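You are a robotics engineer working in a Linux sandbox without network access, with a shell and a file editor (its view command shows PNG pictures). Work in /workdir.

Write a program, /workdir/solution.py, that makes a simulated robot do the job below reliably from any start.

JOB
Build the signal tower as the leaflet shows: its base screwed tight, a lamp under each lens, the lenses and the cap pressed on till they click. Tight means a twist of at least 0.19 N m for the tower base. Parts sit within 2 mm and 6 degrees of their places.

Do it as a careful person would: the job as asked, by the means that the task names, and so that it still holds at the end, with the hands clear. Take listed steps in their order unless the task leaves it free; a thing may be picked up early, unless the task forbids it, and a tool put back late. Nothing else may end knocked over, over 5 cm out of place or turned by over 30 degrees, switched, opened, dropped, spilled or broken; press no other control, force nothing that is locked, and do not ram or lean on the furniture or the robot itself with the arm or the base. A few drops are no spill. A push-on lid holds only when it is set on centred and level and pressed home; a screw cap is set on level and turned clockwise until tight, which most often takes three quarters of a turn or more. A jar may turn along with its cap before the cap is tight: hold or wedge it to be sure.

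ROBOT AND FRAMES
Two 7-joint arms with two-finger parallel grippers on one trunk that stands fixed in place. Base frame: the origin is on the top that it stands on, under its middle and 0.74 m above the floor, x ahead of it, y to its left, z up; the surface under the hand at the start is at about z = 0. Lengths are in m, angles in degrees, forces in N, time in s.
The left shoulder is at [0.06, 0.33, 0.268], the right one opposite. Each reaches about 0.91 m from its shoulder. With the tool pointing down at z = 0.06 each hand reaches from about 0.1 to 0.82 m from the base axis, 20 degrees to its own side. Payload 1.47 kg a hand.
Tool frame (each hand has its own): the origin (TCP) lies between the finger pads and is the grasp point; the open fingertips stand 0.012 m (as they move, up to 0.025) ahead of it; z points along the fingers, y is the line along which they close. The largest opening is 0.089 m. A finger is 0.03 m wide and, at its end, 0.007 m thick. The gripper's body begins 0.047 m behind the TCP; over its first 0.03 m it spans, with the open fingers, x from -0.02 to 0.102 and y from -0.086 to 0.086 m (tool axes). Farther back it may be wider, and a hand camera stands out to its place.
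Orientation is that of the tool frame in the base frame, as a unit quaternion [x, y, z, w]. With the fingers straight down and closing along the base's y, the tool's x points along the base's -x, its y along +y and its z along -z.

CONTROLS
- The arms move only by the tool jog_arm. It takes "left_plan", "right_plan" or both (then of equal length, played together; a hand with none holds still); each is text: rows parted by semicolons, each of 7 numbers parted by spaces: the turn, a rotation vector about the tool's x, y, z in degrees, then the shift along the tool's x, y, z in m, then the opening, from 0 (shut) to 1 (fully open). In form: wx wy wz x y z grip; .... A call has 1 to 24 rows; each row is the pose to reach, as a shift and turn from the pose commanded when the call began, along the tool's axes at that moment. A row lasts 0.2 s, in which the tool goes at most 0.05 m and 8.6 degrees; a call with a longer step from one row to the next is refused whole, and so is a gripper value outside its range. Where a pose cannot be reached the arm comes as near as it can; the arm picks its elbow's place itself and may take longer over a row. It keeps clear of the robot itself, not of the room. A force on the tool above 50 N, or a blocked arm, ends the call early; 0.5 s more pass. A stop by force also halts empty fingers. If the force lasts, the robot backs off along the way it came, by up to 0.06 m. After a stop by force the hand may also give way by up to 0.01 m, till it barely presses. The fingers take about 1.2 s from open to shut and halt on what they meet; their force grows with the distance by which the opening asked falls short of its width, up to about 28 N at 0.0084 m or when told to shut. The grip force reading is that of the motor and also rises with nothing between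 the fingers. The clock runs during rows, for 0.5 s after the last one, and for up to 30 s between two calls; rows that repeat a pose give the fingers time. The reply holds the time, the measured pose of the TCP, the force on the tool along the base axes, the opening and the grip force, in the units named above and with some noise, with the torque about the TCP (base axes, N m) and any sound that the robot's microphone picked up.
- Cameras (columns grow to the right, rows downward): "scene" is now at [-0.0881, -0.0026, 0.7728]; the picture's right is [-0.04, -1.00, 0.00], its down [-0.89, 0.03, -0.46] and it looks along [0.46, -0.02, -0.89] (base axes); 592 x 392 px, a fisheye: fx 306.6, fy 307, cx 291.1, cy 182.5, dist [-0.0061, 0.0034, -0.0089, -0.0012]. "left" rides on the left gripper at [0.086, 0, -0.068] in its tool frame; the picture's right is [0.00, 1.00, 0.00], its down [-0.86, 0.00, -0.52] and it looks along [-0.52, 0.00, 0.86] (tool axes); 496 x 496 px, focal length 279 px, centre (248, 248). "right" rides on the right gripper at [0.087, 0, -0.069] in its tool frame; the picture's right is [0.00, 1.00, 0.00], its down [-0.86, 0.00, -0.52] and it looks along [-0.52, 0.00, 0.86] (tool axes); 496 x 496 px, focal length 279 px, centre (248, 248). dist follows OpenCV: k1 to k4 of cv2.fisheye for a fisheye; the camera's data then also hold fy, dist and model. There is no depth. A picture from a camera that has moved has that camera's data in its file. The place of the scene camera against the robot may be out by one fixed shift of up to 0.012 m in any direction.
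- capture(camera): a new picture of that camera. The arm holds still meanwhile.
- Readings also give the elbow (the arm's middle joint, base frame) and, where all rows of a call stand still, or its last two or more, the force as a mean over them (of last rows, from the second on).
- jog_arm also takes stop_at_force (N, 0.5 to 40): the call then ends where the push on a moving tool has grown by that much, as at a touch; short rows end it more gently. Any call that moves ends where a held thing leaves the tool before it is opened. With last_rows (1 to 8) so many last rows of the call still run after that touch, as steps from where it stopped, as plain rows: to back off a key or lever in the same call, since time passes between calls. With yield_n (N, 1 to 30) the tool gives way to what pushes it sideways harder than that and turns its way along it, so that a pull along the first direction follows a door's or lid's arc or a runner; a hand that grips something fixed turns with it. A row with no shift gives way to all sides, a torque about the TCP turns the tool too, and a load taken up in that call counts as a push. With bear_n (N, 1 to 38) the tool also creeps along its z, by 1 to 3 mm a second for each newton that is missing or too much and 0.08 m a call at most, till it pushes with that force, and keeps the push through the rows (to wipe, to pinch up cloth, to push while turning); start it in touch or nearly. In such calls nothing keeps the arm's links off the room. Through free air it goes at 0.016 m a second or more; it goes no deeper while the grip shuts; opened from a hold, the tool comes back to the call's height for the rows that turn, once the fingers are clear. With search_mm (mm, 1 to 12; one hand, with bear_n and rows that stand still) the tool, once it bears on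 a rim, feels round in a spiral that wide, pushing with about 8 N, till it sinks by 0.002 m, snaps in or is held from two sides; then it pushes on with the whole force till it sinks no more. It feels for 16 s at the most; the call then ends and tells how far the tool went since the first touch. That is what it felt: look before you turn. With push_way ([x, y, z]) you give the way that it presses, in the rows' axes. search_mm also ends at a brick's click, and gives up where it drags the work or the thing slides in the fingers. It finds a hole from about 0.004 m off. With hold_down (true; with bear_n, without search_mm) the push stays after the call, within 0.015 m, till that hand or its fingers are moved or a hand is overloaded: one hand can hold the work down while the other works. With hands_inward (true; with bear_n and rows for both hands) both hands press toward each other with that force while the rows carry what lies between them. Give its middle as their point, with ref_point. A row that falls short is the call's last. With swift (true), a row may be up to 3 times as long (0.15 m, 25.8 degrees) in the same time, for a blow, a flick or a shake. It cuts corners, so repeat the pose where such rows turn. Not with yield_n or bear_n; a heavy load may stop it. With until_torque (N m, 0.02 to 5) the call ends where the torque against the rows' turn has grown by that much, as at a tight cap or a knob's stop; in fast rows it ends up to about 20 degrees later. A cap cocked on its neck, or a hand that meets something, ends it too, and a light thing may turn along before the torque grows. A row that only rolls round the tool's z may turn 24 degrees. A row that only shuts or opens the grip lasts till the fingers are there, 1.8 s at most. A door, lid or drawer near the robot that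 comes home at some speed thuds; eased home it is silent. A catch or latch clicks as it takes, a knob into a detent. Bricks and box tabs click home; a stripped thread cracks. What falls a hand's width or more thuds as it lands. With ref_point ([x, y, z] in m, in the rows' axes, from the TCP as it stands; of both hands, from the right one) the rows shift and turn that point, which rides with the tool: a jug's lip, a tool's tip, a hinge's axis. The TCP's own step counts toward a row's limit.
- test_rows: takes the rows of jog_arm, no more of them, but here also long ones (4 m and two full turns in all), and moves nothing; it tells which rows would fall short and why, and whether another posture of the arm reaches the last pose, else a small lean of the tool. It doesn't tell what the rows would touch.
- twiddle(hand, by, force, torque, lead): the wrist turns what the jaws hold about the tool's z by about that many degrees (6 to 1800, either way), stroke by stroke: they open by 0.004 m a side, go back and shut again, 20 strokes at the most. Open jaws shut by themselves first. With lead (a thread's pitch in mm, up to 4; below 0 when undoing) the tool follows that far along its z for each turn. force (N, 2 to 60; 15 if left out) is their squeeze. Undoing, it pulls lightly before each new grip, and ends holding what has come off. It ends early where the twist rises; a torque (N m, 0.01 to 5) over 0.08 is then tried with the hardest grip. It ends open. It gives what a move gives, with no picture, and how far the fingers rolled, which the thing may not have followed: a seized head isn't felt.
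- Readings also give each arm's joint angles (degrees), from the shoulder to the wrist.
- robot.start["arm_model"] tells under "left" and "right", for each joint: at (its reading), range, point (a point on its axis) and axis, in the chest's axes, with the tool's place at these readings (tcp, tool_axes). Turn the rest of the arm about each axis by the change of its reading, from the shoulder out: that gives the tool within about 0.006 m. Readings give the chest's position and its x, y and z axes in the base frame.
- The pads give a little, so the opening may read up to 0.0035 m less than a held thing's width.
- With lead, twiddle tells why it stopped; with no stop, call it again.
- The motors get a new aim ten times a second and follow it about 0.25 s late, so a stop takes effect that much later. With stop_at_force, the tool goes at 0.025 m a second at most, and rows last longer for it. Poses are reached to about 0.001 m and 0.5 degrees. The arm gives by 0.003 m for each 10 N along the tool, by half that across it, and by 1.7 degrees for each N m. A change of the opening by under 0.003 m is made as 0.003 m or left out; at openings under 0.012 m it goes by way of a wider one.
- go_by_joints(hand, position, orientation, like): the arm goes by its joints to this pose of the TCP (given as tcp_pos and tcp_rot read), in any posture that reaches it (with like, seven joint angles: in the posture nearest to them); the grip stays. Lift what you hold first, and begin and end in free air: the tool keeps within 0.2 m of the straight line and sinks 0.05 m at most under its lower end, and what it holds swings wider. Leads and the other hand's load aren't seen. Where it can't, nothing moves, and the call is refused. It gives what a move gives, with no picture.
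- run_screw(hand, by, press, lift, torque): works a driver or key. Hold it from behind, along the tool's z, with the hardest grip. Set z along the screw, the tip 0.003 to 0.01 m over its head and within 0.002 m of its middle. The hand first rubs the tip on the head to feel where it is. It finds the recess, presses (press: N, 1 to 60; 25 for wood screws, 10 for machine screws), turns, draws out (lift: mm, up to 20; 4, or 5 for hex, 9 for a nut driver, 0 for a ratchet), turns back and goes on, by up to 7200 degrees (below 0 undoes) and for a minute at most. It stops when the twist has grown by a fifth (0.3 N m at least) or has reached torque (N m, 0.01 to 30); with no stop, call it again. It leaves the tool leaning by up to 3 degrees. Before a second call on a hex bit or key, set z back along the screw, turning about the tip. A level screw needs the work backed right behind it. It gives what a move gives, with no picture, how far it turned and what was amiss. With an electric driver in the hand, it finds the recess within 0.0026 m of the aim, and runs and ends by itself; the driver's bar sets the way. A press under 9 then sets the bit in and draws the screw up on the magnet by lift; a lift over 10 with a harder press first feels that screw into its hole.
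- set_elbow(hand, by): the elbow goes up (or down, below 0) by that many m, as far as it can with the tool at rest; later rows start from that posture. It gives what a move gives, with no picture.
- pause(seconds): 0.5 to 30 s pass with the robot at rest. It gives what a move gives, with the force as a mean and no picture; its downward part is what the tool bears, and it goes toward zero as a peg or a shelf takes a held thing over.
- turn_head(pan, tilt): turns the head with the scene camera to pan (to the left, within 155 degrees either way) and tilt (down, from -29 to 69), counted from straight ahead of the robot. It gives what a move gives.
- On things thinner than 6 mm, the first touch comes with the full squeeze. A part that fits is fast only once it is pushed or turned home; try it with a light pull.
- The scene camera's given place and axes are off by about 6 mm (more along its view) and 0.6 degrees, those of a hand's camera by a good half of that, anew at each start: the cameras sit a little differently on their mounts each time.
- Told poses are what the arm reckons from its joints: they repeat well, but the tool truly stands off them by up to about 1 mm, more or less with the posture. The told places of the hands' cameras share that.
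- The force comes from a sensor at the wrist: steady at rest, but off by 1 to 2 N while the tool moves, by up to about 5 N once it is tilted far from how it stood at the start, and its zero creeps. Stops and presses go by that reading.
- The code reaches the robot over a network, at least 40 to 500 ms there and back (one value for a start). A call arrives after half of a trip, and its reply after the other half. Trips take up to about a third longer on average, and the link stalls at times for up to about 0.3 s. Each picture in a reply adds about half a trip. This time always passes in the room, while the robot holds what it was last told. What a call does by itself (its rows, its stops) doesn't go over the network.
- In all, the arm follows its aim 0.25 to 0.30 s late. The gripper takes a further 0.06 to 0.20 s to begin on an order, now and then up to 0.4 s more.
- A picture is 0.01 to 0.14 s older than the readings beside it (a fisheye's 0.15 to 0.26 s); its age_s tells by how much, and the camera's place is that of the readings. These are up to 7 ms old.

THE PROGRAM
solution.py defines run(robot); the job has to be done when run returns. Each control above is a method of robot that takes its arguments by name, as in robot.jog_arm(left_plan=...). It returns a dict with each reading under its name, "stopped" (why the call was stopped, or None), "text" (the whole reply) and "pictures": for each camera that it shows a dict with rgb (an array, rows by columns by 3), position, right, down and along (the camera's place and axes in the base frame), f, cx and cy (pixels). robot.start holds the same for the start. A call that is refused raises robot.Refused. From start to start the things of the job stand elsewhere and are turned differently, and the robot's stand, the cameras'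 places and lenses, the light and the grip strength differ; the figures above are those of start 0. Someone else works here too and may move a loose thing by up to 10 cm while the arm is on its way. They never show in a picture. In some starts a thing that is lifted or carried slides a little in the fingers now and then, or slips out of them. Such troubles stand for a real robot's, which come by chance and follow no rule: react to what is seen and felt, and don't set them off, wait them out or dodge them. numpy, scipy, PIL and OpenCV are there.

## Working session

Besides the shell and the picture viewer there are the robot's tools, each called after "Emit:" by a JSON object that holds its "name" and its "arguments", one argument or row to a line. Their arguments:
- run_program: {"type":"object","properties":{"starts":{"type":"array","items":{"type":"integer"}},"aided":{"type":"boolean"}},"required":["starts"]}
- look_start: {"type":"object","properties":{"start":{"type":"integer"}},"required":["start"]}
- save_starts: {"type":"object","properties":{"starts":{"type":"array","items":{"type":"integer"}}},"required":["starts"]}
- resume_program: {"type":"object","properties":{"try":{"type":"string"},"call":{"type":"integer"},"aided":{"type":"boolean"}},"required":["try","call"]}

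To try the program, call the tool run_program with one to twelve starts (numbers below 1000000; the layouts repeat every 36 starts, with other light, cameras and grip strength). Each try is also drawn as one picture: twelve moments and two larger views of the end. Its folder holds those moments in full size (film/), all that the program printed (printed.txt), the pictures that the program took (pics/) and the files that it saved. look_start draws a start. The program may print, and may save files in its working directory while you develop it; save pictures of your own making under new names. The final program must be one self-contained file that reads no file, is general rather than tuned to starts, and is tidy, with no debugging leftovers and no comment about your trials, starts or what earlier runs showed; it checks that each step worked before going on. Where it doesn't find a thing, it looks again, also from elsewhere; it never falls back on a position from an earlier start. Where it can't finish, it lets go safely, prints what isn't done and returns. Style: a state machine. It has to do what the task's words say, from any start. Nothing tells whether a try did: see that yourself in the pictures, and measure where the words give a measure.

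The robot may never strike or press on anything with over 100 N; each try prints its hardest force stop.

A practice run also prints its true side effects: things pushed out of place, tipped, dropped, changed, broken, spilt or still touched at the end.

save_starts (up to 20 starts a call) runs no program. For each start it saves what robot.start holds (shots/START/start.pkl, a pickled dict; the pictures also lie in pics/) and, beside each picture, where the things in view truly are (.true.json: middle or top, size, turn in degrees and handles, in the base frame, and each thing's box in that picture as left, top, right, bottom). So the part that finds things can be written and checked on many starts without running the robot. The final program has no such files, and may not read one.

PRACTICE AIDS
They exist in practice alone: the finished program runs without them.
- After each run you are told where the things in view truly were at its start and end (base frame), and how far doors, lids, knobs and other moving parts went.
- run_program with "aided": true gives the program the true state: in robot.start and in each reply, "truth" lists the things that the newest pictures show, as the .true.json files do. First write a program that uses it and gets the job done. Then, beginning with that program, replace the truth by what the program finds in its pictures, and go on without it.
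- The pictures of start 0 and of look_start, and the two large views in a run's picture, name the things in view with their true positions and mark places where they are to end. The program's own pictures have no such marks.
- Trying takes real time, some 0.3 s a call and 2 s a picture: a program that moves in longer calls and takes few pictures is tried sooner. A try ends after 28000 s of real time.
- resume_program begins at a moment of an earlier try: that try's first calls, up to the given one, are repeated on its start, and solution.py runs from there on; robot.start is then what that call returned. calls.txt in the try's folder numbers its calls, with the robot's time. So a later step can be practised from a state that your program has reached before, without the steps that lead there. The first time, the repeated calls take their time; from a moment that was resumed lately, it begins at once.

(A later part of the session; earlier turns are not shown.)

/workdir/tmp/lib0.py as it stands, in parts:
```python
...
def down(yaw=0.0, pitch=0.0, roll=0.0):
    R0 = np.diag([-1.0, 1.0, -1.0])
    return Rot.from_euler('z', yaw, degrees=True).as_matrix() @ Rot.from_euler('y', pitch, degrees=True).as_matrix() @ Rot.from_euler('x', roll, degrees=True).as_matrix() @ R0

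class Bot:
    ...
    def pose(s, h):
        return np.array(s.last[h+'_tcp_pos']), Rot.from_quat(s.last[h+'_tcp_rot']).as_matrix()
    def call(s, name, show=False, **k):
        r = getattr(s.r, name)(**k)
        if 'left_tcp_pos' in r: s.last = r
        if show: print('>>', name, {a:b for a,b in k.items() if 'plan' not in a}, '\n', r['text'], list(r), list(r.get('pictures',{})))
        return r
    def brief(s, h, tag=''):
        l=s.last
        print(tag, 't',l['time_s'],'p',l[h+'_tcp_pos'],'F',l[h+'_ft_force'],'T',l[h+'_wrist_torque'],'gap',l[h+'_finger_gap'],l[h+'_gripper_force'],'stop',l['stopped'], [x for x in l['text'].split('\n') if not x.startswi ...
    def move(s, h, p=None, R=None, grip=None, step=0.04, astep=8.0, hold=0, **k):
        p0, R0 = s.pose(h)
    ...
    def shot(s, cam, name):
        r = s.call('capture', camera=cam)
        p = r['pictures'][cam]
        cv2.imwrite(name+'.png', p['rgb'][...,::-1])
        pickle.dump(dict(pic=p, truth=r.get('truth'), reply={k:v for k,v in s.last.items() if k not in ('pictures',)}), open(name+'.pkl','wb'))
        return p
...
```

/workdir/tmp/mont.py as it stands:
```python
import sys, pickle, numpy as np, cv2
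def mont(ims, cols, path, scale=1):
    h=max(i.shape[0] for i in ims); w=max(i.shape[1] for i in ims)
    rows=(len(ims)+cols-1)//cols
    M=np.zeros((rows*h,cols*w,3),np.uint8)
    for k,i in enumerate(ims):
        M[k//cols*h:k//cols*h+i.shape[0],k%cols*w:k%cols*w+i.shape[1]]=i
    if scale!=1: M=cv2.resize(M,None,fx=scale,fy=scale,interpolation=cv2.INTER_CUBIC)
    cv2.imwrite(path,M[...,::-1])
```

View /workdir/tmp/a.png

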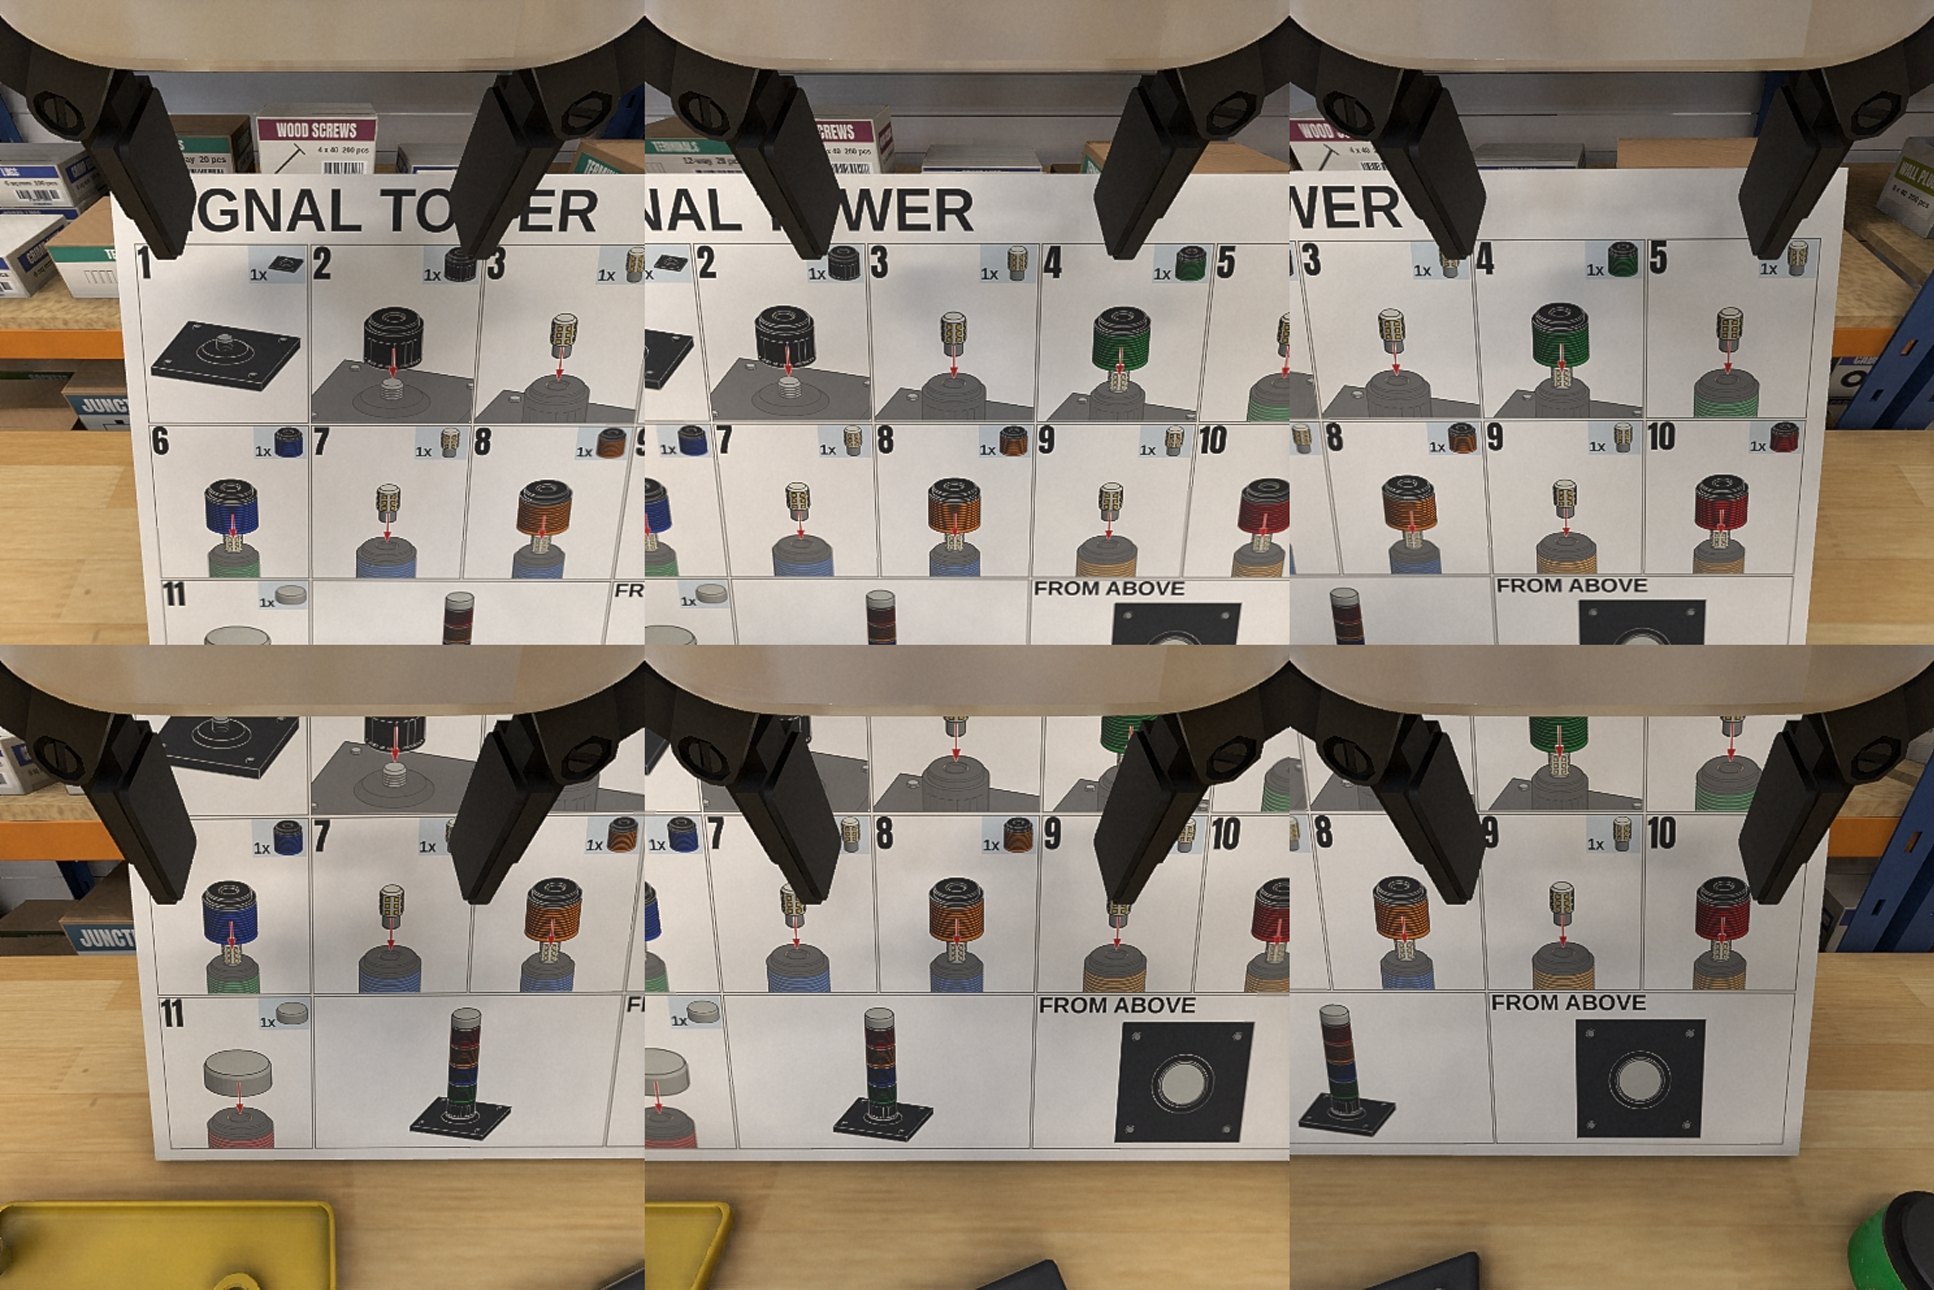

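View /workdir/tmp/b.png

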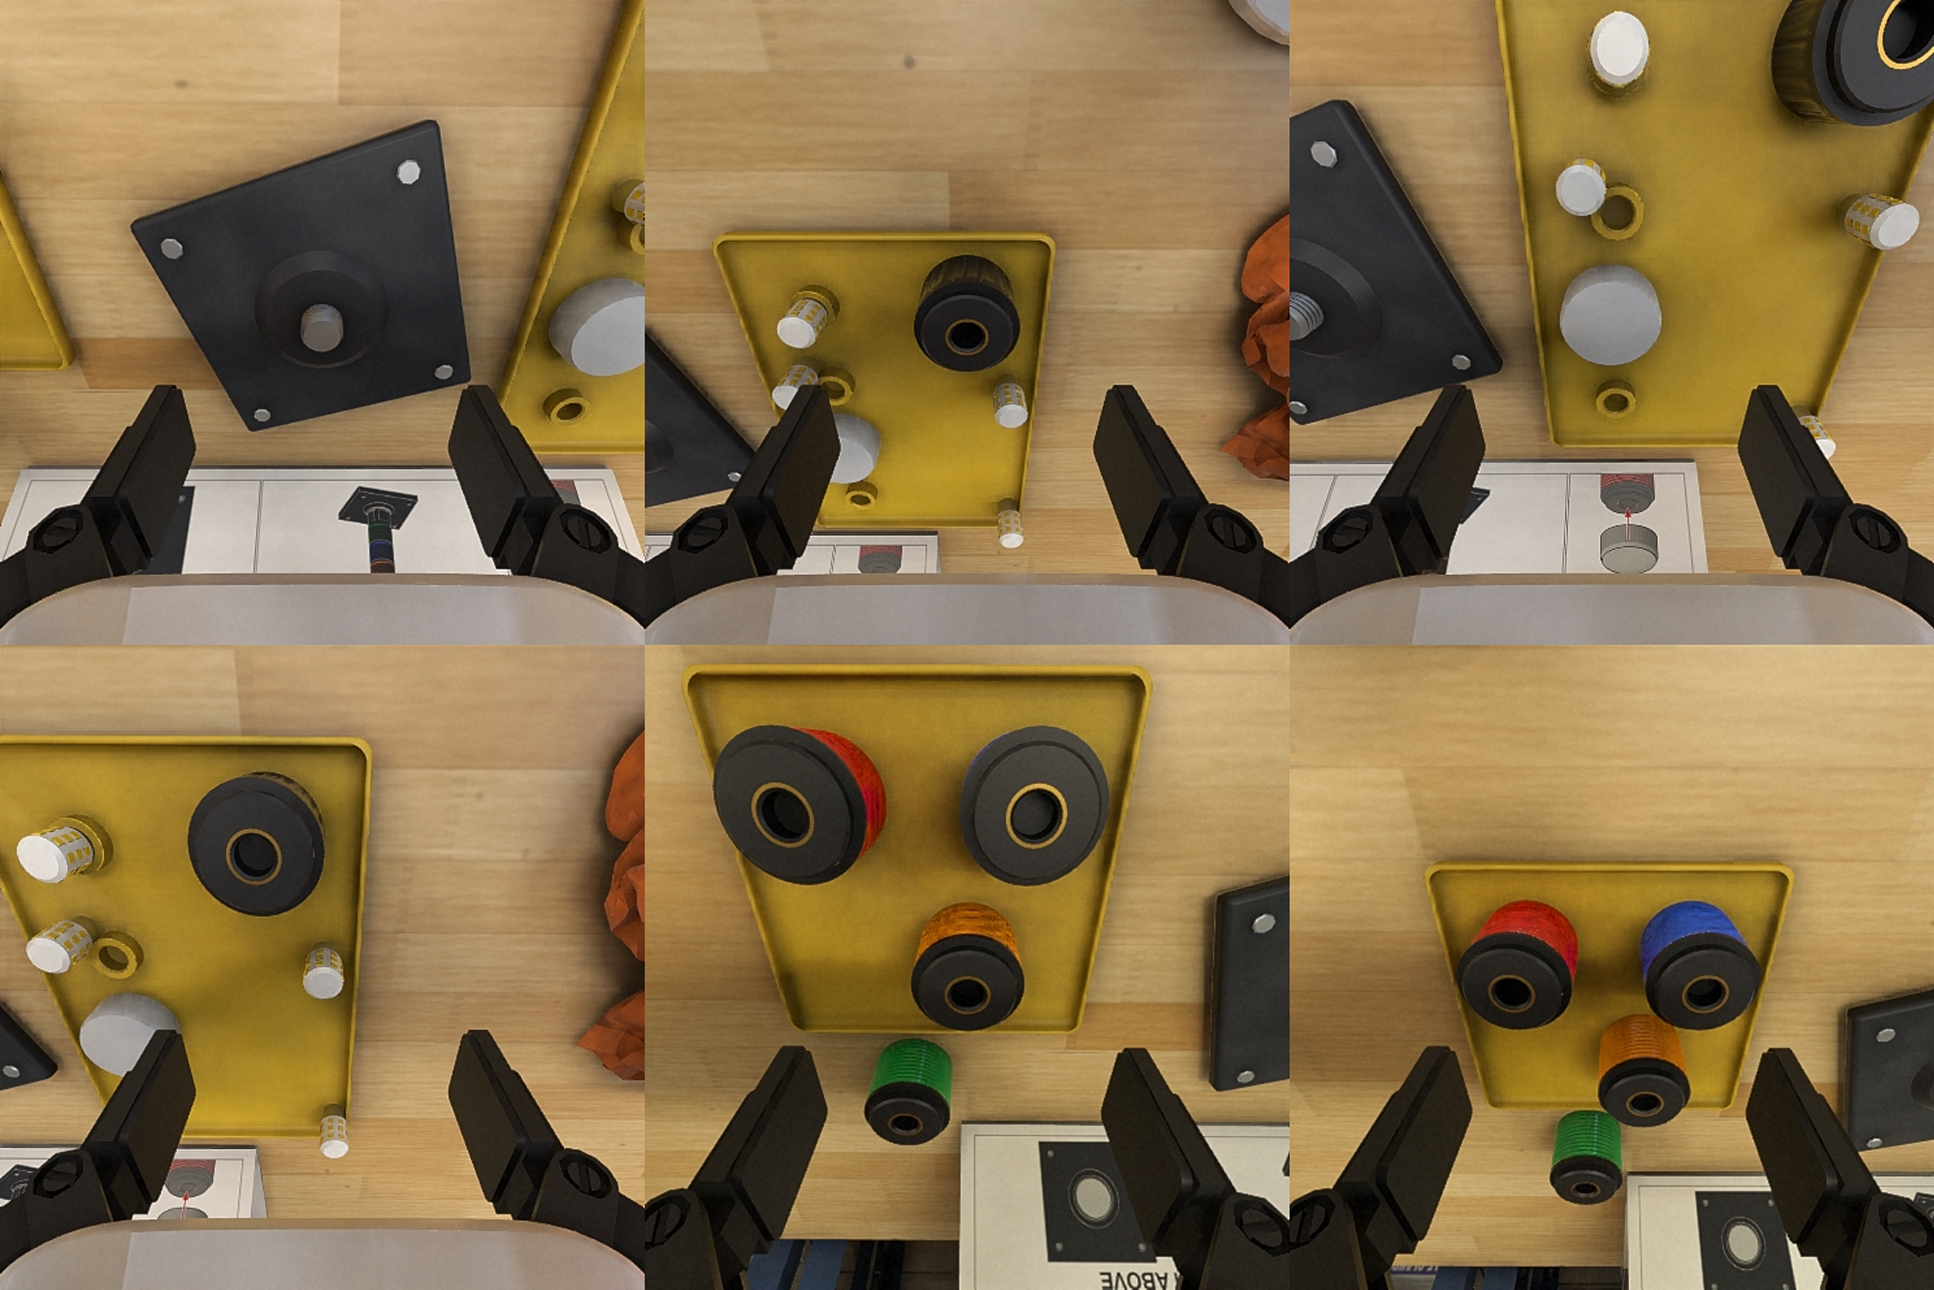

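```bash
cd /workdir; cat >> tmp/lib0.py <<'E'
    def fine(s, h, p, R, n=2):
        s.move(h,p,R,hold=2)
        for i in range(n):
            s.move(h,p,R,hold=2)
    def setgrip(s,h,g,n=1):
        s.grip[h]=g
        return s.call('jog_arm', **{h+'_plan':';'.join(['0 0 0 0 0 0 %.4f'%g]*n)})
    def rows(s,h,rows,**k):
        return s.call('jog_arm', **{h+'_plan':';'.join(' '.join('%.5f'%v for v in list(r)+[s.grip[h]]) for r in rows)},**k)
def tr(T,name):
    return [t for t in T if t['name']==name]
def show_truth(r,names=('foot','base','lamp','lens','cap')):
    for t in r['truth']:
        if any(n in t['name'] for n in names) and 'tray' not in t['name']: print('     ',t['name'],t['centre'],t['yaw'],t['tilt'],t['foot_top_z'],{k:v for k,v in t.items() if k not in ('name','centre','yaw','tilt','foot_top_z','size','box')})
E
cat tmp/lib0.py > solution.py; cat >> solution.py <<'E'
def run(robot):
    b = Bot(robot); h='left'
    R=down()
    b.move('right', [0.30,-0.35,0.27])
    b.move(h,[0.19,0.03,0.10],down(-60))
    for g in [1,0.8,0.56,0.4,0.2,0.0]:
        b.move(h,[0.19,0.03,0.04],down(-60),grip=g,hold=4)
        b.move(h,[0.19,0.03,0.0],down(-60),step=0.002,stop_at_force=3); b.brief(h,f'touch g={g}')
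        b.call('pause',seconds=0.5); b.brief(h,'   rest')
    b.move(h,[0.19,0.03,0.10],R,grip=0.8)
    b.move(h,[0.233,0.191,0.10],R)
    b.fine(h,[0.233,0.191,0.06],R); b.brief(h,'over')
    b.fine(h,[0.233,0.191,0.034],R,1); b.brief(h,'at')
    b.shot(h,'x_b0')
    b.setgrip(h,0); b.brief(h,'grip')
    b.move(h,[0.233,0.191,0.11],R); b.brief(h,'lift')
    b.shot(h,'x_b1')
    b.move(h,[0.337,-0.044,0.11],R)
    b.fine(h,[0.337,-0.044,0.075],R); b.brief(h,'above')
    b.shot(h,'x_b2')
    b.move(h,[0.337,-0.044,0.045],R,step=0.002,stop_at_force=4); b.brief(h,'touch')
    b.rows(h,[[0]*6]*5,bear_n=8); b.brief(h,'bear')
    b.shot(h,'x_b3')
    show_truth(b.call('capture',camera=h),('foot','base'))
E
```

```text
(no output)
```

Emit:
{"name": "run_program", "arguments": {
  "starts": [0],
  "aided": true
}}

```text
start 0: the program ran to its end; ended at 72 s after 40 calls; force stops 0; side effects: st unit is still touched; picture: runs/005_start0/film.png
truly, at the start (base frame, m): weighted tower foot middle [0.337, -0.044, 0.017], turned -162.0 degrees; plug-in lamp middle [0.237, 0.108, 0.02], turned -90.0 degrees; plug-in lamp middle [0.279, 0.094, 0.02], turned -110.0 degrees; plug-in lamp middle [0.421, 0.224, 0.02], turned 151.0 degrees; plug-in lamp middle [0.293, 0.216, 0.02], turned 57.0 degrees; tower base middle [0.233, 0.191, 0.024], turned -155.0 degrees; green lens middle [0.414, -0.286, 0.022], turned 57.0 degrees; blue lens middle [0.25, -0.229, 0.026], turned 90.0 degrees; orange lens middle [0.321, -0.251, 0.026], turned 10.0 degrees; red lens middle [0.25, -0.311, 0.026], turned 90.0 degrees; tower cap middle [0.344, 0.105, 0.016], turned -103.0 degrees; signal tower leaflet middle [0.564, -0.045, 0.133], turned -90.0 degrees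; box of wood screws middle [0.733, 0.076, 0.17], turned -91.0 degrees; lamp tray middle [0.321, 0.15, 0.007], turned -90.0 degrees; lens tray middle [0.291, -0.27, 0.006], turned -90.0 degrees; box of terminals middle [0.748, -0.219, 0.215], turned -90.0 degrees
truly, at the end (base frame, m): weighted tower foot middle [0.336, -0.044, 0.017], turned -162.0 degrees; plug-in lamp middle [0.237, 0.108, 0.02], turned -90.0 degrees; plug-in lamp middle [0.279, 0.094, 0.02], turned -110.0 degrees; plug-in lamp middle [0.421, 0.224, 0.02], turned 151.0 degrees; plug-in lamp middle [0.293, 0.216, 0.02], turned 57.0 degrees; tower base middle [0.336, -0.044, 0.048], turned -155.0 degrees; green lens middle [0.414, -0.286, 0.022], turned 57.0 degrees; blue lens middle [0.25, -0.229, 0.026], turned 90.0 degrees; orange lens middle [0.321, -0.251, 0.026], turned 10.0 degrees; red lens middle [0.25, -0.311, 0.026], turned 90.0 degrees; tower cap middle [0.344, 0.105, 0.016], turned -103.0 degrees; lamp tray middle [0.321, 0.15, 0.007], turned -90.0 degrees; signal tower leaflet middle [0.564, -0.045, 0.133], turned -90.0 degrees; lens tray middle [0.291, -0.27, 0.006], turned -90.0 degrees; box of crimp lugs middle [0.738, -0.065, 0.2], turned -91.0 degrees; box of wood screws middle [0.733, 0.076, 0.17], turned -91.0 degrees
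tool changed by as much as was asked; the commanded pose now lies on the row's line, as far along as the tool got"]
   rest t 36.2 p [0.1899, 0.0302, 0.0254] F [0.0, -0.1, 0.4] T [0.02, -0.03, 0.0] gap 0.0179 0.0 stop None []
touch g=0.0 t 41.0 p [0.1899, 0.0296, 0.0245] F [-0.1, 0.1, 0.9] T [0.0, 0.0, 0.01] gap 0.0 22.5 stop stopped in row 10 (left hand): the force on the tool changed by as much as was asked; the commanded pose now lies on the row's line, as far along as the tool got ["left joints allow a turn about the tool's z of: [0.0, -340.0]", "stopped in row 10 (left hand): the force on the tool changed by as much as was asked; the commanded pose now lies on the row's line, as far along as the tool got"]
   rest t 42.4 p [0.1899, 0.0295, 0.0245] F [-0.1, 0.1, 0.6] T [0.02, -0.01, 0.0] gap 0.0 22.3 stop None []
over t 51.4 p [0.2329, 0.1907, 0.0593] F [-0.3, -0.3, 0.0] T [0.04, -0.06, 0.0] gap 0.0715 0.1 stop None ["left joints allow a turn about the tool's z of: [80.0, -180.0]"]
at t 54.4 p [0.2334, 0.1907, 0.0341] F [0.0, -0.2, 0.2] T [0.04, -0.01, -0.01] gap 0.0715 0.1 stop None ["left joints allow a turn about the tool's z of: [80.0, -170.0]"]
grip t 57.1 p [0.2334, 0.1907, 0.0342] F [-0.1, -0.3, 0.3] T [0.05, 0.01, 0.01] gap 0.0496 26.9 stop None ["left joints allow a turn about the tool's z of: [80.0, -170.0]"]
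lift t 58.4 p [0.2329, 0.1909, 0.1097] F [-0.1, -0.7, -0.5] T [0.11, -0.02, 0.0] gap 0.0496 27.2 stop None ["left joints allow a turn about the tool's z of: [80.0, -280.0]"]
above t 65.8 p [0.3368, -0.0435, 0.0754] F [0.0, -0.1, -0.7] T [0.02, 0.0, 0.0] gap 0.0496 27.2 stop None ["left joints allow a turn about the tool's z of: [50.0, -340.0]"]
touch t 69.3 p [0.3368, -0.0437, 0.0579] F [-0.3, 0.0, 0.2] T [0.09, 0.0, 0.0] gap 0.0496 26.7 stop stopped in row 11 (left hand): the force on the tool changed by as much as was asked; the commanded pose now lies on the row's line, as far along as the tool got ["left joints allow a turn about the tool's z of: [90.0, -340.0]", "stopped in row 11 (left hand): the force on the tool changed by as much as was asked; the commanded pose now lies on the row's line, as far along as the tool got"]
bear t 71.2 p [0.3368, -0.0437, 0.0579] F [-2.2, 2.5, 6.9] T [0.16, 0.04, 0.03] gap 0.0496 27.3 stop None ["left joints allow a turn about the tool's z of: [90.0, -340.0]"]
      weighted tower foot [0.336, -0.044, 0.017] -162.0 0 [0.0, 0.034] {}
      tower base [0.336, -0.044, 0.048] -155.0 0 [0.028, 0.068] {}
```

```bash
cd /workdir; grep -E "^(touch|   rest)" runs/005_start0/printed.txt | cut -c1-130; python3 - <<'E'
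s=open('tmp/lib0.py').read()
s=s.replace("""'stop',l['stopped'], [x for x in l['text'].split('\\n') if not x.startswith(('left_','right_','chest','head','time_s'))])""","""'stop',bool(l['stopped']), [x[:260] for x in l['text'].split('\\n') if not x.startswith(('left_','right_','chest','head','time_s','left joints allow','right joints allow'))])""")
open('tmp/lib0.py','w').write(s)
E
python3 -c "
import sys; sys.path.insert(0,'tmp')
from mont import *
d='runs/005_start0/'
mont([cv2.imread(d+f'x_b{i}.png')[...,::-1] for i in range(4)],4,'tmp/a.png',1)
"; tail -5 runs/005_start0/calls.txt
```

```text
touch g=1 t 9.9 p [0.1908, 0.0293, 0.0231] F [-0.4, 0.4, 1.1] T [0.06, -0.07, 0.02] gap 0.0888 0.3 stop stopped in row 11 (left ha
   rest t 11.2 p [0.1908, 0.0293, 0.0232] F [0.1, 0.7, 0.8] T [0.03, -0.05, 0.02] gap 0.0888 0.0 stop None []
touch g=0.8 t 16.5 p [0.19, 0.03, 0.0186] F [-0.2, 0.0, 0.6] T [-0.01, -0.04, 0.0] gap 0.0707 0.8 stop stopped in row 13 (left han
   rest t 17.9 p [0.19, 0.03, 0.0186] F [-0.2, 0.0, 0.3] T [-0.02, -0.06, 0.0] gap 0.0707 0.2 stop None []
touch g=0.56 t 22.8 p [0.1899, 0.0302, 0.0231] F [-0.6, 0.4, 0.7] T [0.0, -0.06, 0.02] gap 0.0499 0.3 stop stopped in row 11 (left
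   rest t 24.1 p [0.1899, 0.0302, 0.0231] F [-0.2, 0.3, 0.8] T [-0.01, -0.02, 0.02] gap 0.0499 0.6 stop None []
touch g=0.4 t 28.9 p [0.1904, 0.0297, 0.0245] F [-0.2, 0.1, 0.5] T [-0.01, -0.02, 0.0] gap 0.036 0.1 stop stopped in row 10 (left 
   rest t 30.2 p [0.1904, 0.0297, 0.0245] F [-0.3, 0.1, 0.6] T [0.01, -0.03, 0.01] gap 0.036 0.1 stop None []
touch g=0.2 t 34.9 p [0.19, 0.0302, 0.0254] F [0.1, -0.2, 0.3] T [0.05, -0.03, 0.01] gap 0.0179 0.3 stop stopped in row 10 (left h
   rest t 36.2 p [0.1899, 0.0302, 0.0254] F [0.0, -0.1, 0.4] T [0.02, -0.03, 0.0] gap 0.0179 0.0 stop None []
touch g=0.0 t 41.0 p [0.1899, 0.0296, 0.0245] F [-0.1, 0.1, 0.9] T [0.0, 0.0, 0.01] gap 0.0 22.5 stop stopped in row 10 (left hand
   rest t 42.4 p [0.1899, 0.0295, 0.0245] F [-0.1, 0.1, 0.6] T [0.02, -0.01, 0.0] gap 0.0 22.3 stop None []
touch t 69.3 p [0.3368, -0.0437, 0.0579] F [-0.3, 0.0, 0.2] T [0.09, 0.0, 0.0] gap 0.0496 26.7 stop stopped in row 11 (left hand):
36 66.1 s capture
37 69.3 s jog_arm
38 71.2 s jog_arm
39 71.5 s capture
40 72.1 s capture
```

View /workdir/tmp/a.png

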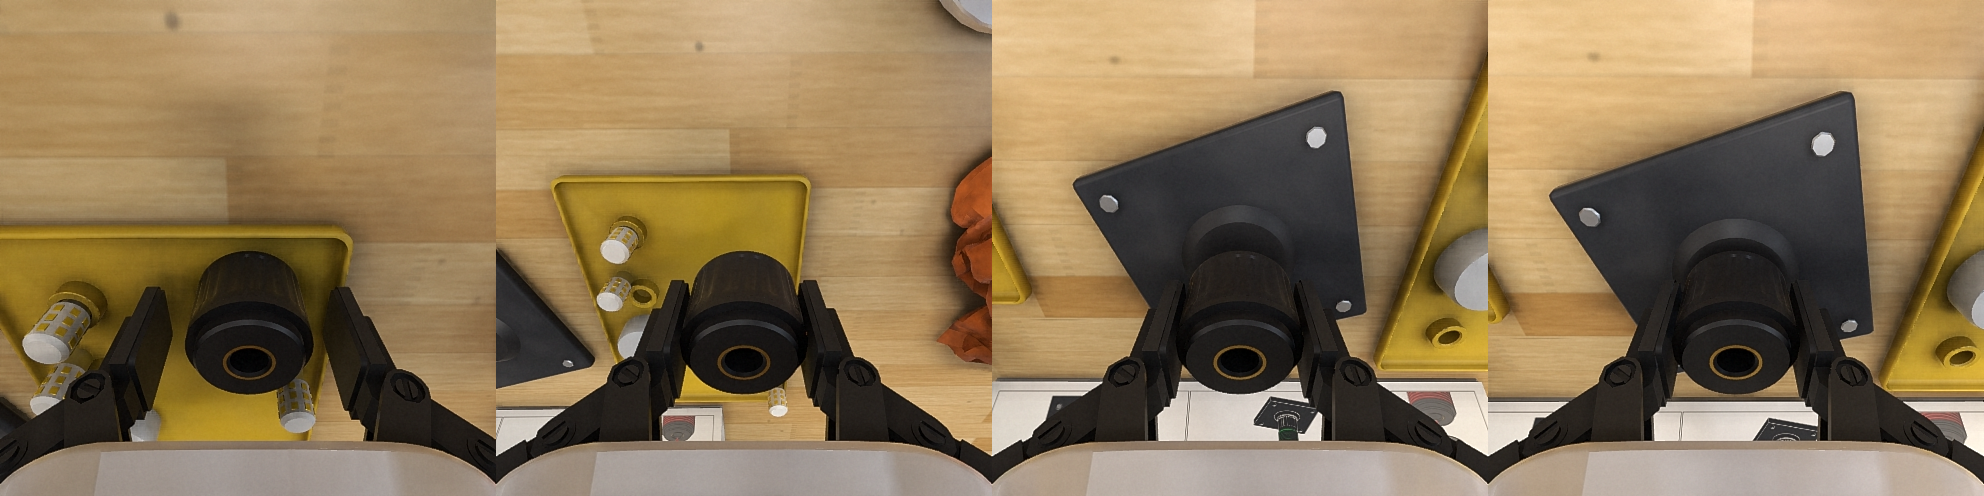

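```bash
cd /workdir; cat tmp/lib0.py > solution.py; cat >> solution.py <<'E'
def run(robot):
    b = Bot(robot); h='left'; b.grip[h]=0
    def yaw(): 
        R=b.pose(h)[1]; return round(np.degrees(np.arctan2(-R[1,0],-R[0,0])),1)
    for k in range(4):
        b.setgrip(h,0.68)
        b.rows(h,[[0,0,-22.5*(i+1),0,0,0] for i in range(8 if k else 4)]); b.brief(h,f'back {yaw()}')
        b.setgrip(h,0)
        for j in range(2):
            b.rows(h,[[0,0,10*(i+1),0,0,0] for i in range(9)],bear_n=8,until_torque=0.3); b.brief(h,f'turn {yaw()}')
            show_truth(b.call('capture',camera=h),('foot','base'))
            if b.last['stopped']: return
E
```

```text
(no output)
```

Emit:
{"name": "resume_program", "arguments": {
  "try": "runs/005_start0",
  "call": 38,
  "aided": true
}}

```text
start 0: the program ran to its end; ended at 122 s after 28 calls; force stops 0; side effects: st unit is still touched; picture: runs/006_start0/film.png
truly, at the start (base frame, m): weighted tower foot middle [0.337, -0.044, 0.017], turned -162.0 degrees; plug-in lamp middle [0.237, 0.108, 0.02], turned -90.0 degrees; plug-in lamp middle [0.279, 0.094, 0.02], turned -110.0 degrees; plug-in lamp middle [0.421, 0.224, 0.02], turned 151.0 degrees; plug-in lamp middle [0.293, 0.216, 0.02], turned 57.0 degrees; tower base middle [0.233, 0.191, 0.024], turned -155.0 degrees; green lens middle [0.414, -0.286, 0.022], turned 57.0 degrees; blue lens middle [0.25, -0.229, 0.026], turned 90.0 degrees; orange lens middle [0.321, -0.251, 0.026], turned 10.0 degrees; red lens middle [0.25, -0.311, 0.026], turned 90.0 degrees; tower cap middle [0.344, 0.105, 0.016], turned -103.0 degrees; signal tower leaflet middle [0.564, -0.045, 0.133], turned -90.0 degrees; box of wood screws middle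 [0.733, 0.076, 0.17], turned -91.0 degrees; lamp tray middle [0.321, 0.15, 0.007], turned -90.0 degrees; lens tray middle [0.291, -0.27, 0.006], turned -90.0 degrees; box of terminals middle [0.748, -0.219, 0.215], turned -90.0 degrees
truly, at the end (base frame, m): weighted tower foot middle [0.336, -0.043, 0.017], turned -162.0 degrees; plug-in lamp middle [0.237, 0.108, 0.02], turned -90.0 degrees; plug-in lamp middle [0.279, 0.094, 0.02], turned -110.0 degrees; plug-in lamp middle [0.421, 0.224, 0.02], turned 151.0 degrees; plug-in lamp middle [0.293, 0.216, 0.02], turned 57.0 degrees; tower base middle [0.336, -0.043, 0.043], turned -155.0 degrees; green lens middle [0.414, -0.286, 0.022], turned 57.0 degrees; blue lens middle [0.25, -0.229, 0.026], turned 90.0 degrees; orange lens middle [0.321, -0.251, 0.026], turned 10.0 degrees; red lens middle [0.25, -0.311, 0.026], turned 90.0 degrees; tower cap middle [0.344, 0.105, 0.016], turned -103.0 degrees; lamp tray middle [0.321, 0.15, 0.007], turned -90.0 degrees; signal tower leaflet middle [0.564, -0.045, 0.133], turned -90.0 degrees; lens tray middle [0.291, -0.27, 0.006], turned -90.0 degrees; box of crimp lugs middle [0.738, -0.065, 0.2], turned -91.0 degrees; box of wood screws middle [0.733, 0.076, 0.17], turned -91.0 degrees
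back 90.3 t 74.6 p [0.3366, -0.044, 0.0543] F [0.2, -0.2, 0.0] T [0.04, 0.02, 0.0] gap 0.06 0.1 stop False []
turn 0.2 t 79.5 p [0.3358, -0.0437, 0.0537] F [-5.5, 3.1, 7.2] T [0.06, 0.02, 0.04] gap 0.0496 27.9 stop False []
      weighted tower foot [0.336, -0.044, 0.017] -162.0 0 [0.0, 0.034] {}
      tower base [0.336, -0.044, 0.047] 115.0 0 [0.027, 0.067] {}
turn -89.7 t 82.8 p [0.3362, -0.0428, 0.0533] F [-2.9, 3.7, 3.1] T [0.09, 0.09, 0.04] gap 0.0496 27.0 stop False []
      weighted tower foot [0.336, -0.043, 0.017] -162.0 0 [0.0, 0.034] {}
      tower base [0.336, -0.043, 0.046] 25.0 0 [0.026, 0.066] {}
back 90.2 t 87.7 p [0.337, -0.0439, 0.0527] F [-0.8, -0.3, -0.3] T [0.05, -0.11, 0.0] gap 0.06 0.1 stop False []
turn -0.0 t 92.4 p [0.3356, -0.0431, 0.052] F [-5.8, 6.2, 6.8] T [0.05, 0.04, 0.02] gap 0.0496 27.1 stop False []
      weighted tower foot [0.336, -0.043, 0.017] -162.0 0 [0.0, 0.034] {}
      tower base [0.336, -0.043, 0.046] -65.0 0 [0.026, 0.066] {}
turn -89.7 t 95.6 p [0.3362, -0.0426, 0.0514] F [-4.3, 7.5, 7.3] T [0.26, -0.2, 0.04] gap 0.0496 27.3 stop False []
      weighted tower foot [0.336, -0.043, 0.017] -162.0 0 [0.0, 0.034] {}
      tower base [0.336, -0.043, 0.045] -155.0 0 [0.025, 0.065] {}
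back 90.2 t 100.4 p [0.3375, -0.0442, 0.049] F [-0.1, -0.5, 0.4] T [0.08, -0.01, 0.0] gap 0.06 0.0 stop False []
turn 0.1 t 105.3 p [0.3349, -0.0432, 0.0487] F [-6.0, 6.1, 8.8] T [0.14, 0.03, 0.02] gap 0.0496 27.2 stop False []
      weighted tower foot [0.336, -0.043, 0.017] -162.0 0 [0.0, 0.034] {}
      tower base [0.336, -0.043, 0.044] 115.0 0 [0.024, 0.065] {}
turn -89.5 t 108.6 p [0.3363, -0.042, 0.0481] F [-4.6, 7.0, 7.0] T [0.23, -0.31, 0.01] gap 0.0496 27.1 stop False []
      weighted tower foot [0.336, -0.043, 0.017] -162.0 0 [0.0, 0.034] {}
      tower base [0.336, -0.043, 0.044] 25.0 0 [0.024, 0.064] {}
back 90.4 t 113.3 p [0.3373, -0.0438, 0.0459] F [-0.3, -0.2, -0.2] T [0.04, -0.04, 0.01] gap 0.06 0.1 stop False []
turn 0.2 t 118.3 p [0.3347, -0.043, 0.0458] F [-5.7, 4.2, 5.9] T [0.05, 0.05, 0.05] gap 0.0496 27.1 stop False []
      weighted tower foot [0.336, -0.043, 0.017] -162.0 0 [0.0, 0.034] {}
      tower base [0.336, -0.043, 0.043] -65.0 0 [0.023, 0.063] {}
turn -89.8 t 121.5 p [0.3362, -0.0417, 0.0452] F [-4.2, 5.1, 5.1] T [0.23, -0.12, 0.02] gap 0.0496 27.5 stop False []
      weighted tower foot [0.336, -0.043, 0.017] -162.0 0 [0.0, 0.034] {}
      tower base [0.336, -0.043, 0.043] -155.0 0 [0.023, 0.063] {}
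```

```bash
cd /workdir; cat tmp/lib0.py > solution.py; cat >> solution.py <<'E'
def run(robot):
    b = Bot(robot); h='left'; b.grip[h]=0
    def yaw(): 
        R=b.pose(h)[1]; return round(np.degrees(np.arctan2(-R[1,0],-R[0,0])),1)
    for k in range(4):
        r=b.call('twiddle',hand=h,by=720,force=25,torque=0.3,lead=2.5); b.brief(h,f'tw {yaw()}')
        print({k:v for k,v in r.items() if not k.startswith(('left','right','text','truth','chest','head'))})
        show_truth(b.call('capture',camera=h),('foot','base'))
E
```

```text
(no output)
```

Emit:
{"name": "resume_program", "arguments": {
  "try": "runs/005_start0",
  "call": 38,
  "aided": true
}}

```text
start 0: the program ran to its end; ended at 196 s after 8 calls; force stops 0; side effects: none; picture: runs/007_start0/film.png
truly, at the start (base frame, m): weighted tower foot middle [0.337, -0.044, 0.017], turned -162.0 degrees; plug-in lamp middle [0.237, 0.108, 0.02], turned -90.0 degrees; plug-in lamp middle [0.279, 0.094, 0.02], turned -110.0 degrees; plug-in lamp middle [0.421, 0.224, 0.02], turned 151.0 degrees; plug-in lamp middle [0.293, 0.216, 0.02], turned 57.0 degrees; tower base middle [0.233, 0.191, 0.024], turned -155.0 degrees; green lens middle [0.414, -0.286, 0.022], turned 57.0 degrees; blue lens middle [0.25, -0.229, 0.026], turned 90.0 degrees; orange lens middle [0.321, -0.251, 0.026], turned 10.0 degrees; red lens middle [0.25, -0.311, 0.026], turned 90.0 degrees; tower cap middle [0.344, 0.105, 0.016], turned -103.0 degrees; signal tower leaflet middle [0.564, -0.045, 0.133], turned -90.0 degrees; box of wood screws middle [0.733, 0.076, 0.17], turned -91.0 degrees; lamp tray middle [0.321, 0.15, 0.007], turned -90.0 degrees; lens tray middle [0.291, -0.27, 0.006],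 turned -90.0 degrees; box of terminals middle [0.748, -0.219, 0.215], turned -90.0 degrees
truly, at the end (base frame, m): weighted tower foot middle [0.336, -0.043, 0.017], turned -165.0 degrees; plug-in lamp middle [0.237, 0.108, 0.02], turned -90.0 degrees; plug-in lamp middle [0.279, 0.094, 0.02], turned -110.0 degrees; plug-in lamp middle [0.421, 0.224, 0.02], turned 151.0 degrees; plug-in lamp middle [0.293, 0.216, 0.02], turned 57.0 degrees; tower base middle [0.336, -0.043, 0.04], turned -155.0 degrees; green lens middle [0.414, -0.286, 0.022], turned 57.0 degrees; blue lens middle [0.25, -0.229, 0.026], turned 90.0 degrees; orange lens middle [0.321, -0.251, 0.026], turned 10.0 degrees; red lens middle [0.25, -0.311, 0.026], turned 90.0 degrees; tower cap middle [0.344, 0.105, 0.016], turned -103.0 degrees; lamp tray middle [0.321, 0.15, 0.007], turned -90.0 degrees; signal tower leaflet middle [0.564, -0.045, 0.133], turned -90.0 degrees; lens tray middle [0.291, -0.27, 0.006], turned -90.0 degrees; box of crimp lugs middle [0.738, -0.065, 0.2], turned -91.0 degrees; box of wood screws middle [0.733, 0.076, 0.17], turned -91.0 degrees
tw -0.5 t 125.2 p [0.3358, -0.0435, 0.0551] F [0.0, -0.4, -0.1] T [0.05, 0.02, 0.0] gap 0.0739 0.1 stop False ['fingers rolled: 720.0', 'strokes: 5']
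{'stopped': None, 'time_s': 125.2, 'fingers rolled': 720.0, 'strokes': 5, 'pictures': {}}
      weighted tower foot [0.336, -0.043, 0.017] -162.0 0 [0.0, 0.034] {}
      tower base [0.336, -0.043, 0.043] -157.0 0 [0.023, 0.063] {}
tw 56.0 t 166.4 p [0.3359, -0.0428, 0.0528] F [0.3, -0.4, -0.1] T [0.06, 0.04, 0.0] gap 0.0739 0.1 stop True ['fingers rolled: 352.0', 'strokes: 4', 'stopped: the twist at the wrist rose to the torque asked for']
{'stopped': 'the twist at the wrist rose to the torque asked for', 'time_s': 166.4, 'fingers rolled': 352.0, 'strokes': 4, 'pictures': {}}
      weighted tower foot [0.336, -0.043, 0.017] -165.0 0 [0.0, 0.034] {}
      tower base [0.336, -0.043, 0.04] -151.0 0 [0.02, 0.06] {}
tw 52.2 t 180.8 p [0.336, -0.0428, 0.0527] F [0.2, -0.3, -0.1] T [0.04, 0.03, -0.02] gap 0.0739 0.0 stop True ['fingers rolled: 1.0', 'strokes: 2', 'stopped: the twist at the wrist rose to the torque asked for']
{'stopped': 'the twist at the wrist rose to the torque asked for', 'time_s': 180.8, 'fingers rolled': 1.0, 'strokes': 2, 'pictures': {}}
      weighted tower foot [0.336, -0.043, 0.017] -165.0 0 [0.0, 0.034] {}
      tower base [0.336, -0.043, 0.04] -155.0 0 [0.02, 0.06] {}
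tw 49.4 t 195.2 p [0.3355, -0.0432, 0.0529] F [0.0, -0.3, 0.0] T [0.04, 0.0, -0.01] gap 0.0739 0.0 stop True ['fingers rolled: 0.0', 'strokes: 2', 'stopped: the twist at the wrist rose to the torque asked for']
{'stopped': 'the twist at the wrist rose to the torque asked for', 'time_s': 195.2, 'fingers rolled': 0.0, 'strokes': 2, 'pictures': {}}
      weighted tower foot [0.336, -0.043, 0.017] -165.0 0 [0.0, 0.034] {}
      tower base [0.336, -0.043, 0.04] -155.0 0 [0.02, 0.06] {}
```

```bash
cd /workdir; cat runs/007_start0/calls.txt | tail -9; cat tmp/lib0.py > solution.py; cat >> solution.py <<'E'
def run(robot):
    b = Bot(robot); h='left'; b.grip[h]=0.8
    def yaw(): 
        R=b.pose(h)[1]; return round(np.degrees(np.arctan2(-R[1,0],-R[0,0])),1)
    def st():
        T=b.call('capture',camera=h)['truth']
        return [(t['yaw'],t['centre'][2]) for t in T if t['name'] in('weighted tower foot','tower base')]
    P=[0.336,-0.0432,0.052]
    for k in range(2):
        b.setgrip(h,0.7); b.move(h,P,down(90),hold=2)
        b.setgrip(h,0)
        b.rows(h,[[0,0,10*(i+1),0,0,0] for i in range(16)],bear_n=5,until_torque=0.12); b.brief(h,f'turn {yaw()} {st()}')
    b.setgrip(h,0.7); b.move(h,P,down(90),hold=2)
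    b.setgrip(h,0)
    b.rows(h,[[0]*6]*4,bear_n=20,hold_down=True); b.brief(h,'bear')
    for j in range(22):
        b.rows(h,[[0,0,4*min(i+1,1),0,0,0] for i in range(4)],bear_n=20,hold_down=True); b.brief(h,f'{yaw()} {st()}')
E
```

```text
38 71.2 s jog_arm
39 125.2 s twiddle
40 125.5 s capture
41 166.4 s twiddle
42 166.8 s capture
43 180.8 s twiddle
44 181.1 s capture
45 195.2 s twiddle
46 195.5 s capture
```

Emit:
{"name": "resume_program", "arguments": {
  "try": "runs/007_start0",
  "call": 40,
  "aided": true
}}

```text
start 0: the program ran to its end; ended at 213 s after 58 calls; force stops 0; side effects: st foot is still touched; st unit is still touched; picture: runs/008_start0/film.png
truly, at the start (base frame, m): weighted tower foot middle [0.337, -0.044, 0.017], turned -162.0 degrees; plug-in lamp middle [0.237, 0.108, 0.02], turned -90.0 degrees; plug-in lamp middle [0.279, 0.094, 0.02], turned -110.0 degrees; plug-in lamp middle [0.421, 0.224, 0.02], turned 151.0 degrees; plug-in lamp middle [0.293, 0.216, 0.02], turned 57.0 degrees; tower base middle [0.233, 0.191, 0.024], turned -155.0 degrees; green lens middle [0.414, -0.286, 0.022], turned 57.0 degrees; blue lens middle [0.25, -0.229, 0.026], turned 90.0 degrees; orange lens middle [0.321, -0.251, 0.026], turned 10.0 degrees; red lens middle [0.25, -0.311, 0.026], turned 90.0 degrees; tower cap middle [0.344, 0.105, 0.016], turned -103.0 degrees; signal tower leaflet middle [0.564, -0.045, 0.133], turned -90.0 degrees; box of wood screws middle [0.733, 0.076, 0.17], turned -91.0 degrees; lamp tray middle [0.321, 0.15, 0.007], turned -90.0 degrees; lens tray middle [0.291, -0.27, 0.006], turned -90.0 degrees; box of terminals middle [0.748, -0.219, 0.215], turned -90.0 degrees
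truly, at the end (base frame, m): weighted tower foot middle [0.336, -0.043, 0.017], turned -162.0 degrees; plug-in lamp middle [0.237, 0.108, 0.02], turned -90.0 degrees; plug-in lamp middle [0.279, 0.094, 0.02], turned -110.0 degrees; plug-in lamp middle [0.421, 0.224, 0.02], turned 151.0 degrees; plug-in lamp middle [0.293, 0.216, 0.02], turned 57.0 degrees; tower base middle [0.336, -0.043, 0.04], turned -155.0 degrees; green lens middle [0.414, -0.286, 0.022], turned 57.0 degrees; blue lens middle [0.25, -0.229, 0.026], turned 90.0 degrees; orange lens middle [0.321, -0.251, 0.026], turned 10.0 degrees; red lens middle [0.25, -0.311, 0.026], turned 90.0 degrees; tower cap middle [0.344, 0.105, 0.016], turned -103.0 degrees; lamp tray middle [0.321, 0.15, 0.007], turned -90.0 degrees; signal tower leaflet middle [0.564, -0.045, 0.133], turned -90.0 degrees; lens tray middle [0.291, -0.27, 0.006], turned -90.0 degrees; box of crimp lugs middle [0.738, -0.065, 0.2], turned -91.0 degrees; box of wood screws middle [0.733, 0.076, 0.17], turned -91.0 degrees
.0499 27.6 stop False []
66.3 [(-162.0, 0.017), (-140.0, 0.04)] t 176.3 p [0.3363, -0.0427, 0.0485] F [-5.6, 5.6, 18.2] T [0.13, 0.19, 0.2] gap 0.0499 26.6 stop False []
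62.7 [(-162.0, 0.017), (-143.0, 0.04)] t 178.5 p [0.3363, -0.0428, 0.0484] F [-6.3, 6.3, 20.5] T [0.16, 0.22, 0.23] gap 0.0499 27.5 stop False []
58.5 [(-162.0, 0.017), (-147.0, 0.04)] t 180.8 p [0.3365, -0.0429, 0.0479] F [-6.1, 5.6, 20.0] T [0.21, 0.2, 0.2] gap 0.0496 26.8 stop False []
54.8 [(-162.0, 0.017), (-148.0, 0.04)] t 183.0 p [0.3362, -0.0434, 0.0474] F [-6.4, 6.8, 21.2] T [0.14, 0.16, 0.27] gap 0.0496 26.8 stop False []
50.4 [(-162.0, 0.017), (-149.0, 0.04)] t 185.2 p [0.3358, -0.0441, 0.0467] F [-6.3, 4.4, 19.9] T [0.15, 0.07, 0.26] gap 0.0496 25.9 stop False []
46.4 [(-162.0, 0.017), (-151.0, 0.04)] t 187.4 p [0.3355, -0.0442, 0.0455] F [-6.4, 4.4, 19.4] T [0.15, 0.03, 0.23] gap 0.0496 24.5 stop False []
42.7 [(-162.0, 0.017), (-152.0, 0.04)] t 189.6 p [0.3356, -0.0443, 0.0447] F [-7.6, 4.6, 19.7] T [0.15, 0.15, 0.33] gap 0.0493 24.1 stop False []
38.7 [(-162.0, 0.017), (-155.0, 0.04)] t 191.9 p [0.3356, -0.0443, 0.0445] F [-7.7, 4.9, 20.9] T [0.18, 0.19, 0.43] gap 0.0493 24.7 stop False []
35.2 [(-162.0, 0.017), (-155.0, 0.04)] t 194.1 p [0.3351, -0.0442, 0.0435] F [-8.0, 4.3, 20.6] T [0.29, 0.12, 0.59] gap 0.0493 25.2 stop False []
31.4 [(-162.0, 0.017), (-155.0, 0.04)] t 196.3 p [0.3358, -0.0439, 0.043] F [-6.9, 4.6, 20.6] T [0.06, 0.06, 0.65] gap 0.0496 26.3 stop False []
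27.2 [(-162.0, 0.017), (-155.0, 0.04)] t 198.6 p [0.3357, -0.044, 0.043] F [-6.3, 4.3, 18.3] T [-0.08, -0.02, 0.6] gap 0.0499 28.0 stop False []
23.0 [(-162.0, 0.017), (-155.0, 0.04)] t 200.8 p [0.3356, -0.044, 0.0429] F [-8.3, 5.4, 21.7] T [0.02, 0.09, 0.62] gap 0.0499 27.5 stop False []
18.8 [(-162.0, 0.017), (-155.0, 0.04)] t 203.0 p [0.3359, -0.0438, 0.043] F [-6.4, 5.0, 20.7] T [0.04, 0.06, 0.44] gap 0.0496 26.4 stop False []
14.6 [(-162.0, 0.017), (-155.0, 0.04)] t 205.2 p [0.3371, -0.0433, 0.043] F [-5.7, 6.8, 21.2] T [-0.06, 0.07, 0.35] gap 0.0493 25.8 stop False []
11.1 [(-162.0, 0.017), (-155.0, 0.04)] t 207.5 p [0.338, -0.0432, 0.0432] F [-5.0, 6.7, 18.6] T [-0.82, -0.19, 0.34] gap 0.0488 24.2 stop False []
7.5 [(-162.0, 0.017), (-155.0, 0.04)] t 209.7 p [0.3382, -0.0432, 0.0432] F [-0.5, -0.5, 13.5] T [0.66, 0.06, 0.63] gap 0.0493 24.5 stop False []
3.1 [(-162.0, 0.017), (-155.0, 0.04)] t 211.9 p [0.3386, -0.0435, 0.0432] F [-5.0, 10.5, 24.7] T [0.07, 0.2, 0.67] gap 0.0496 26.8 stop False []
```

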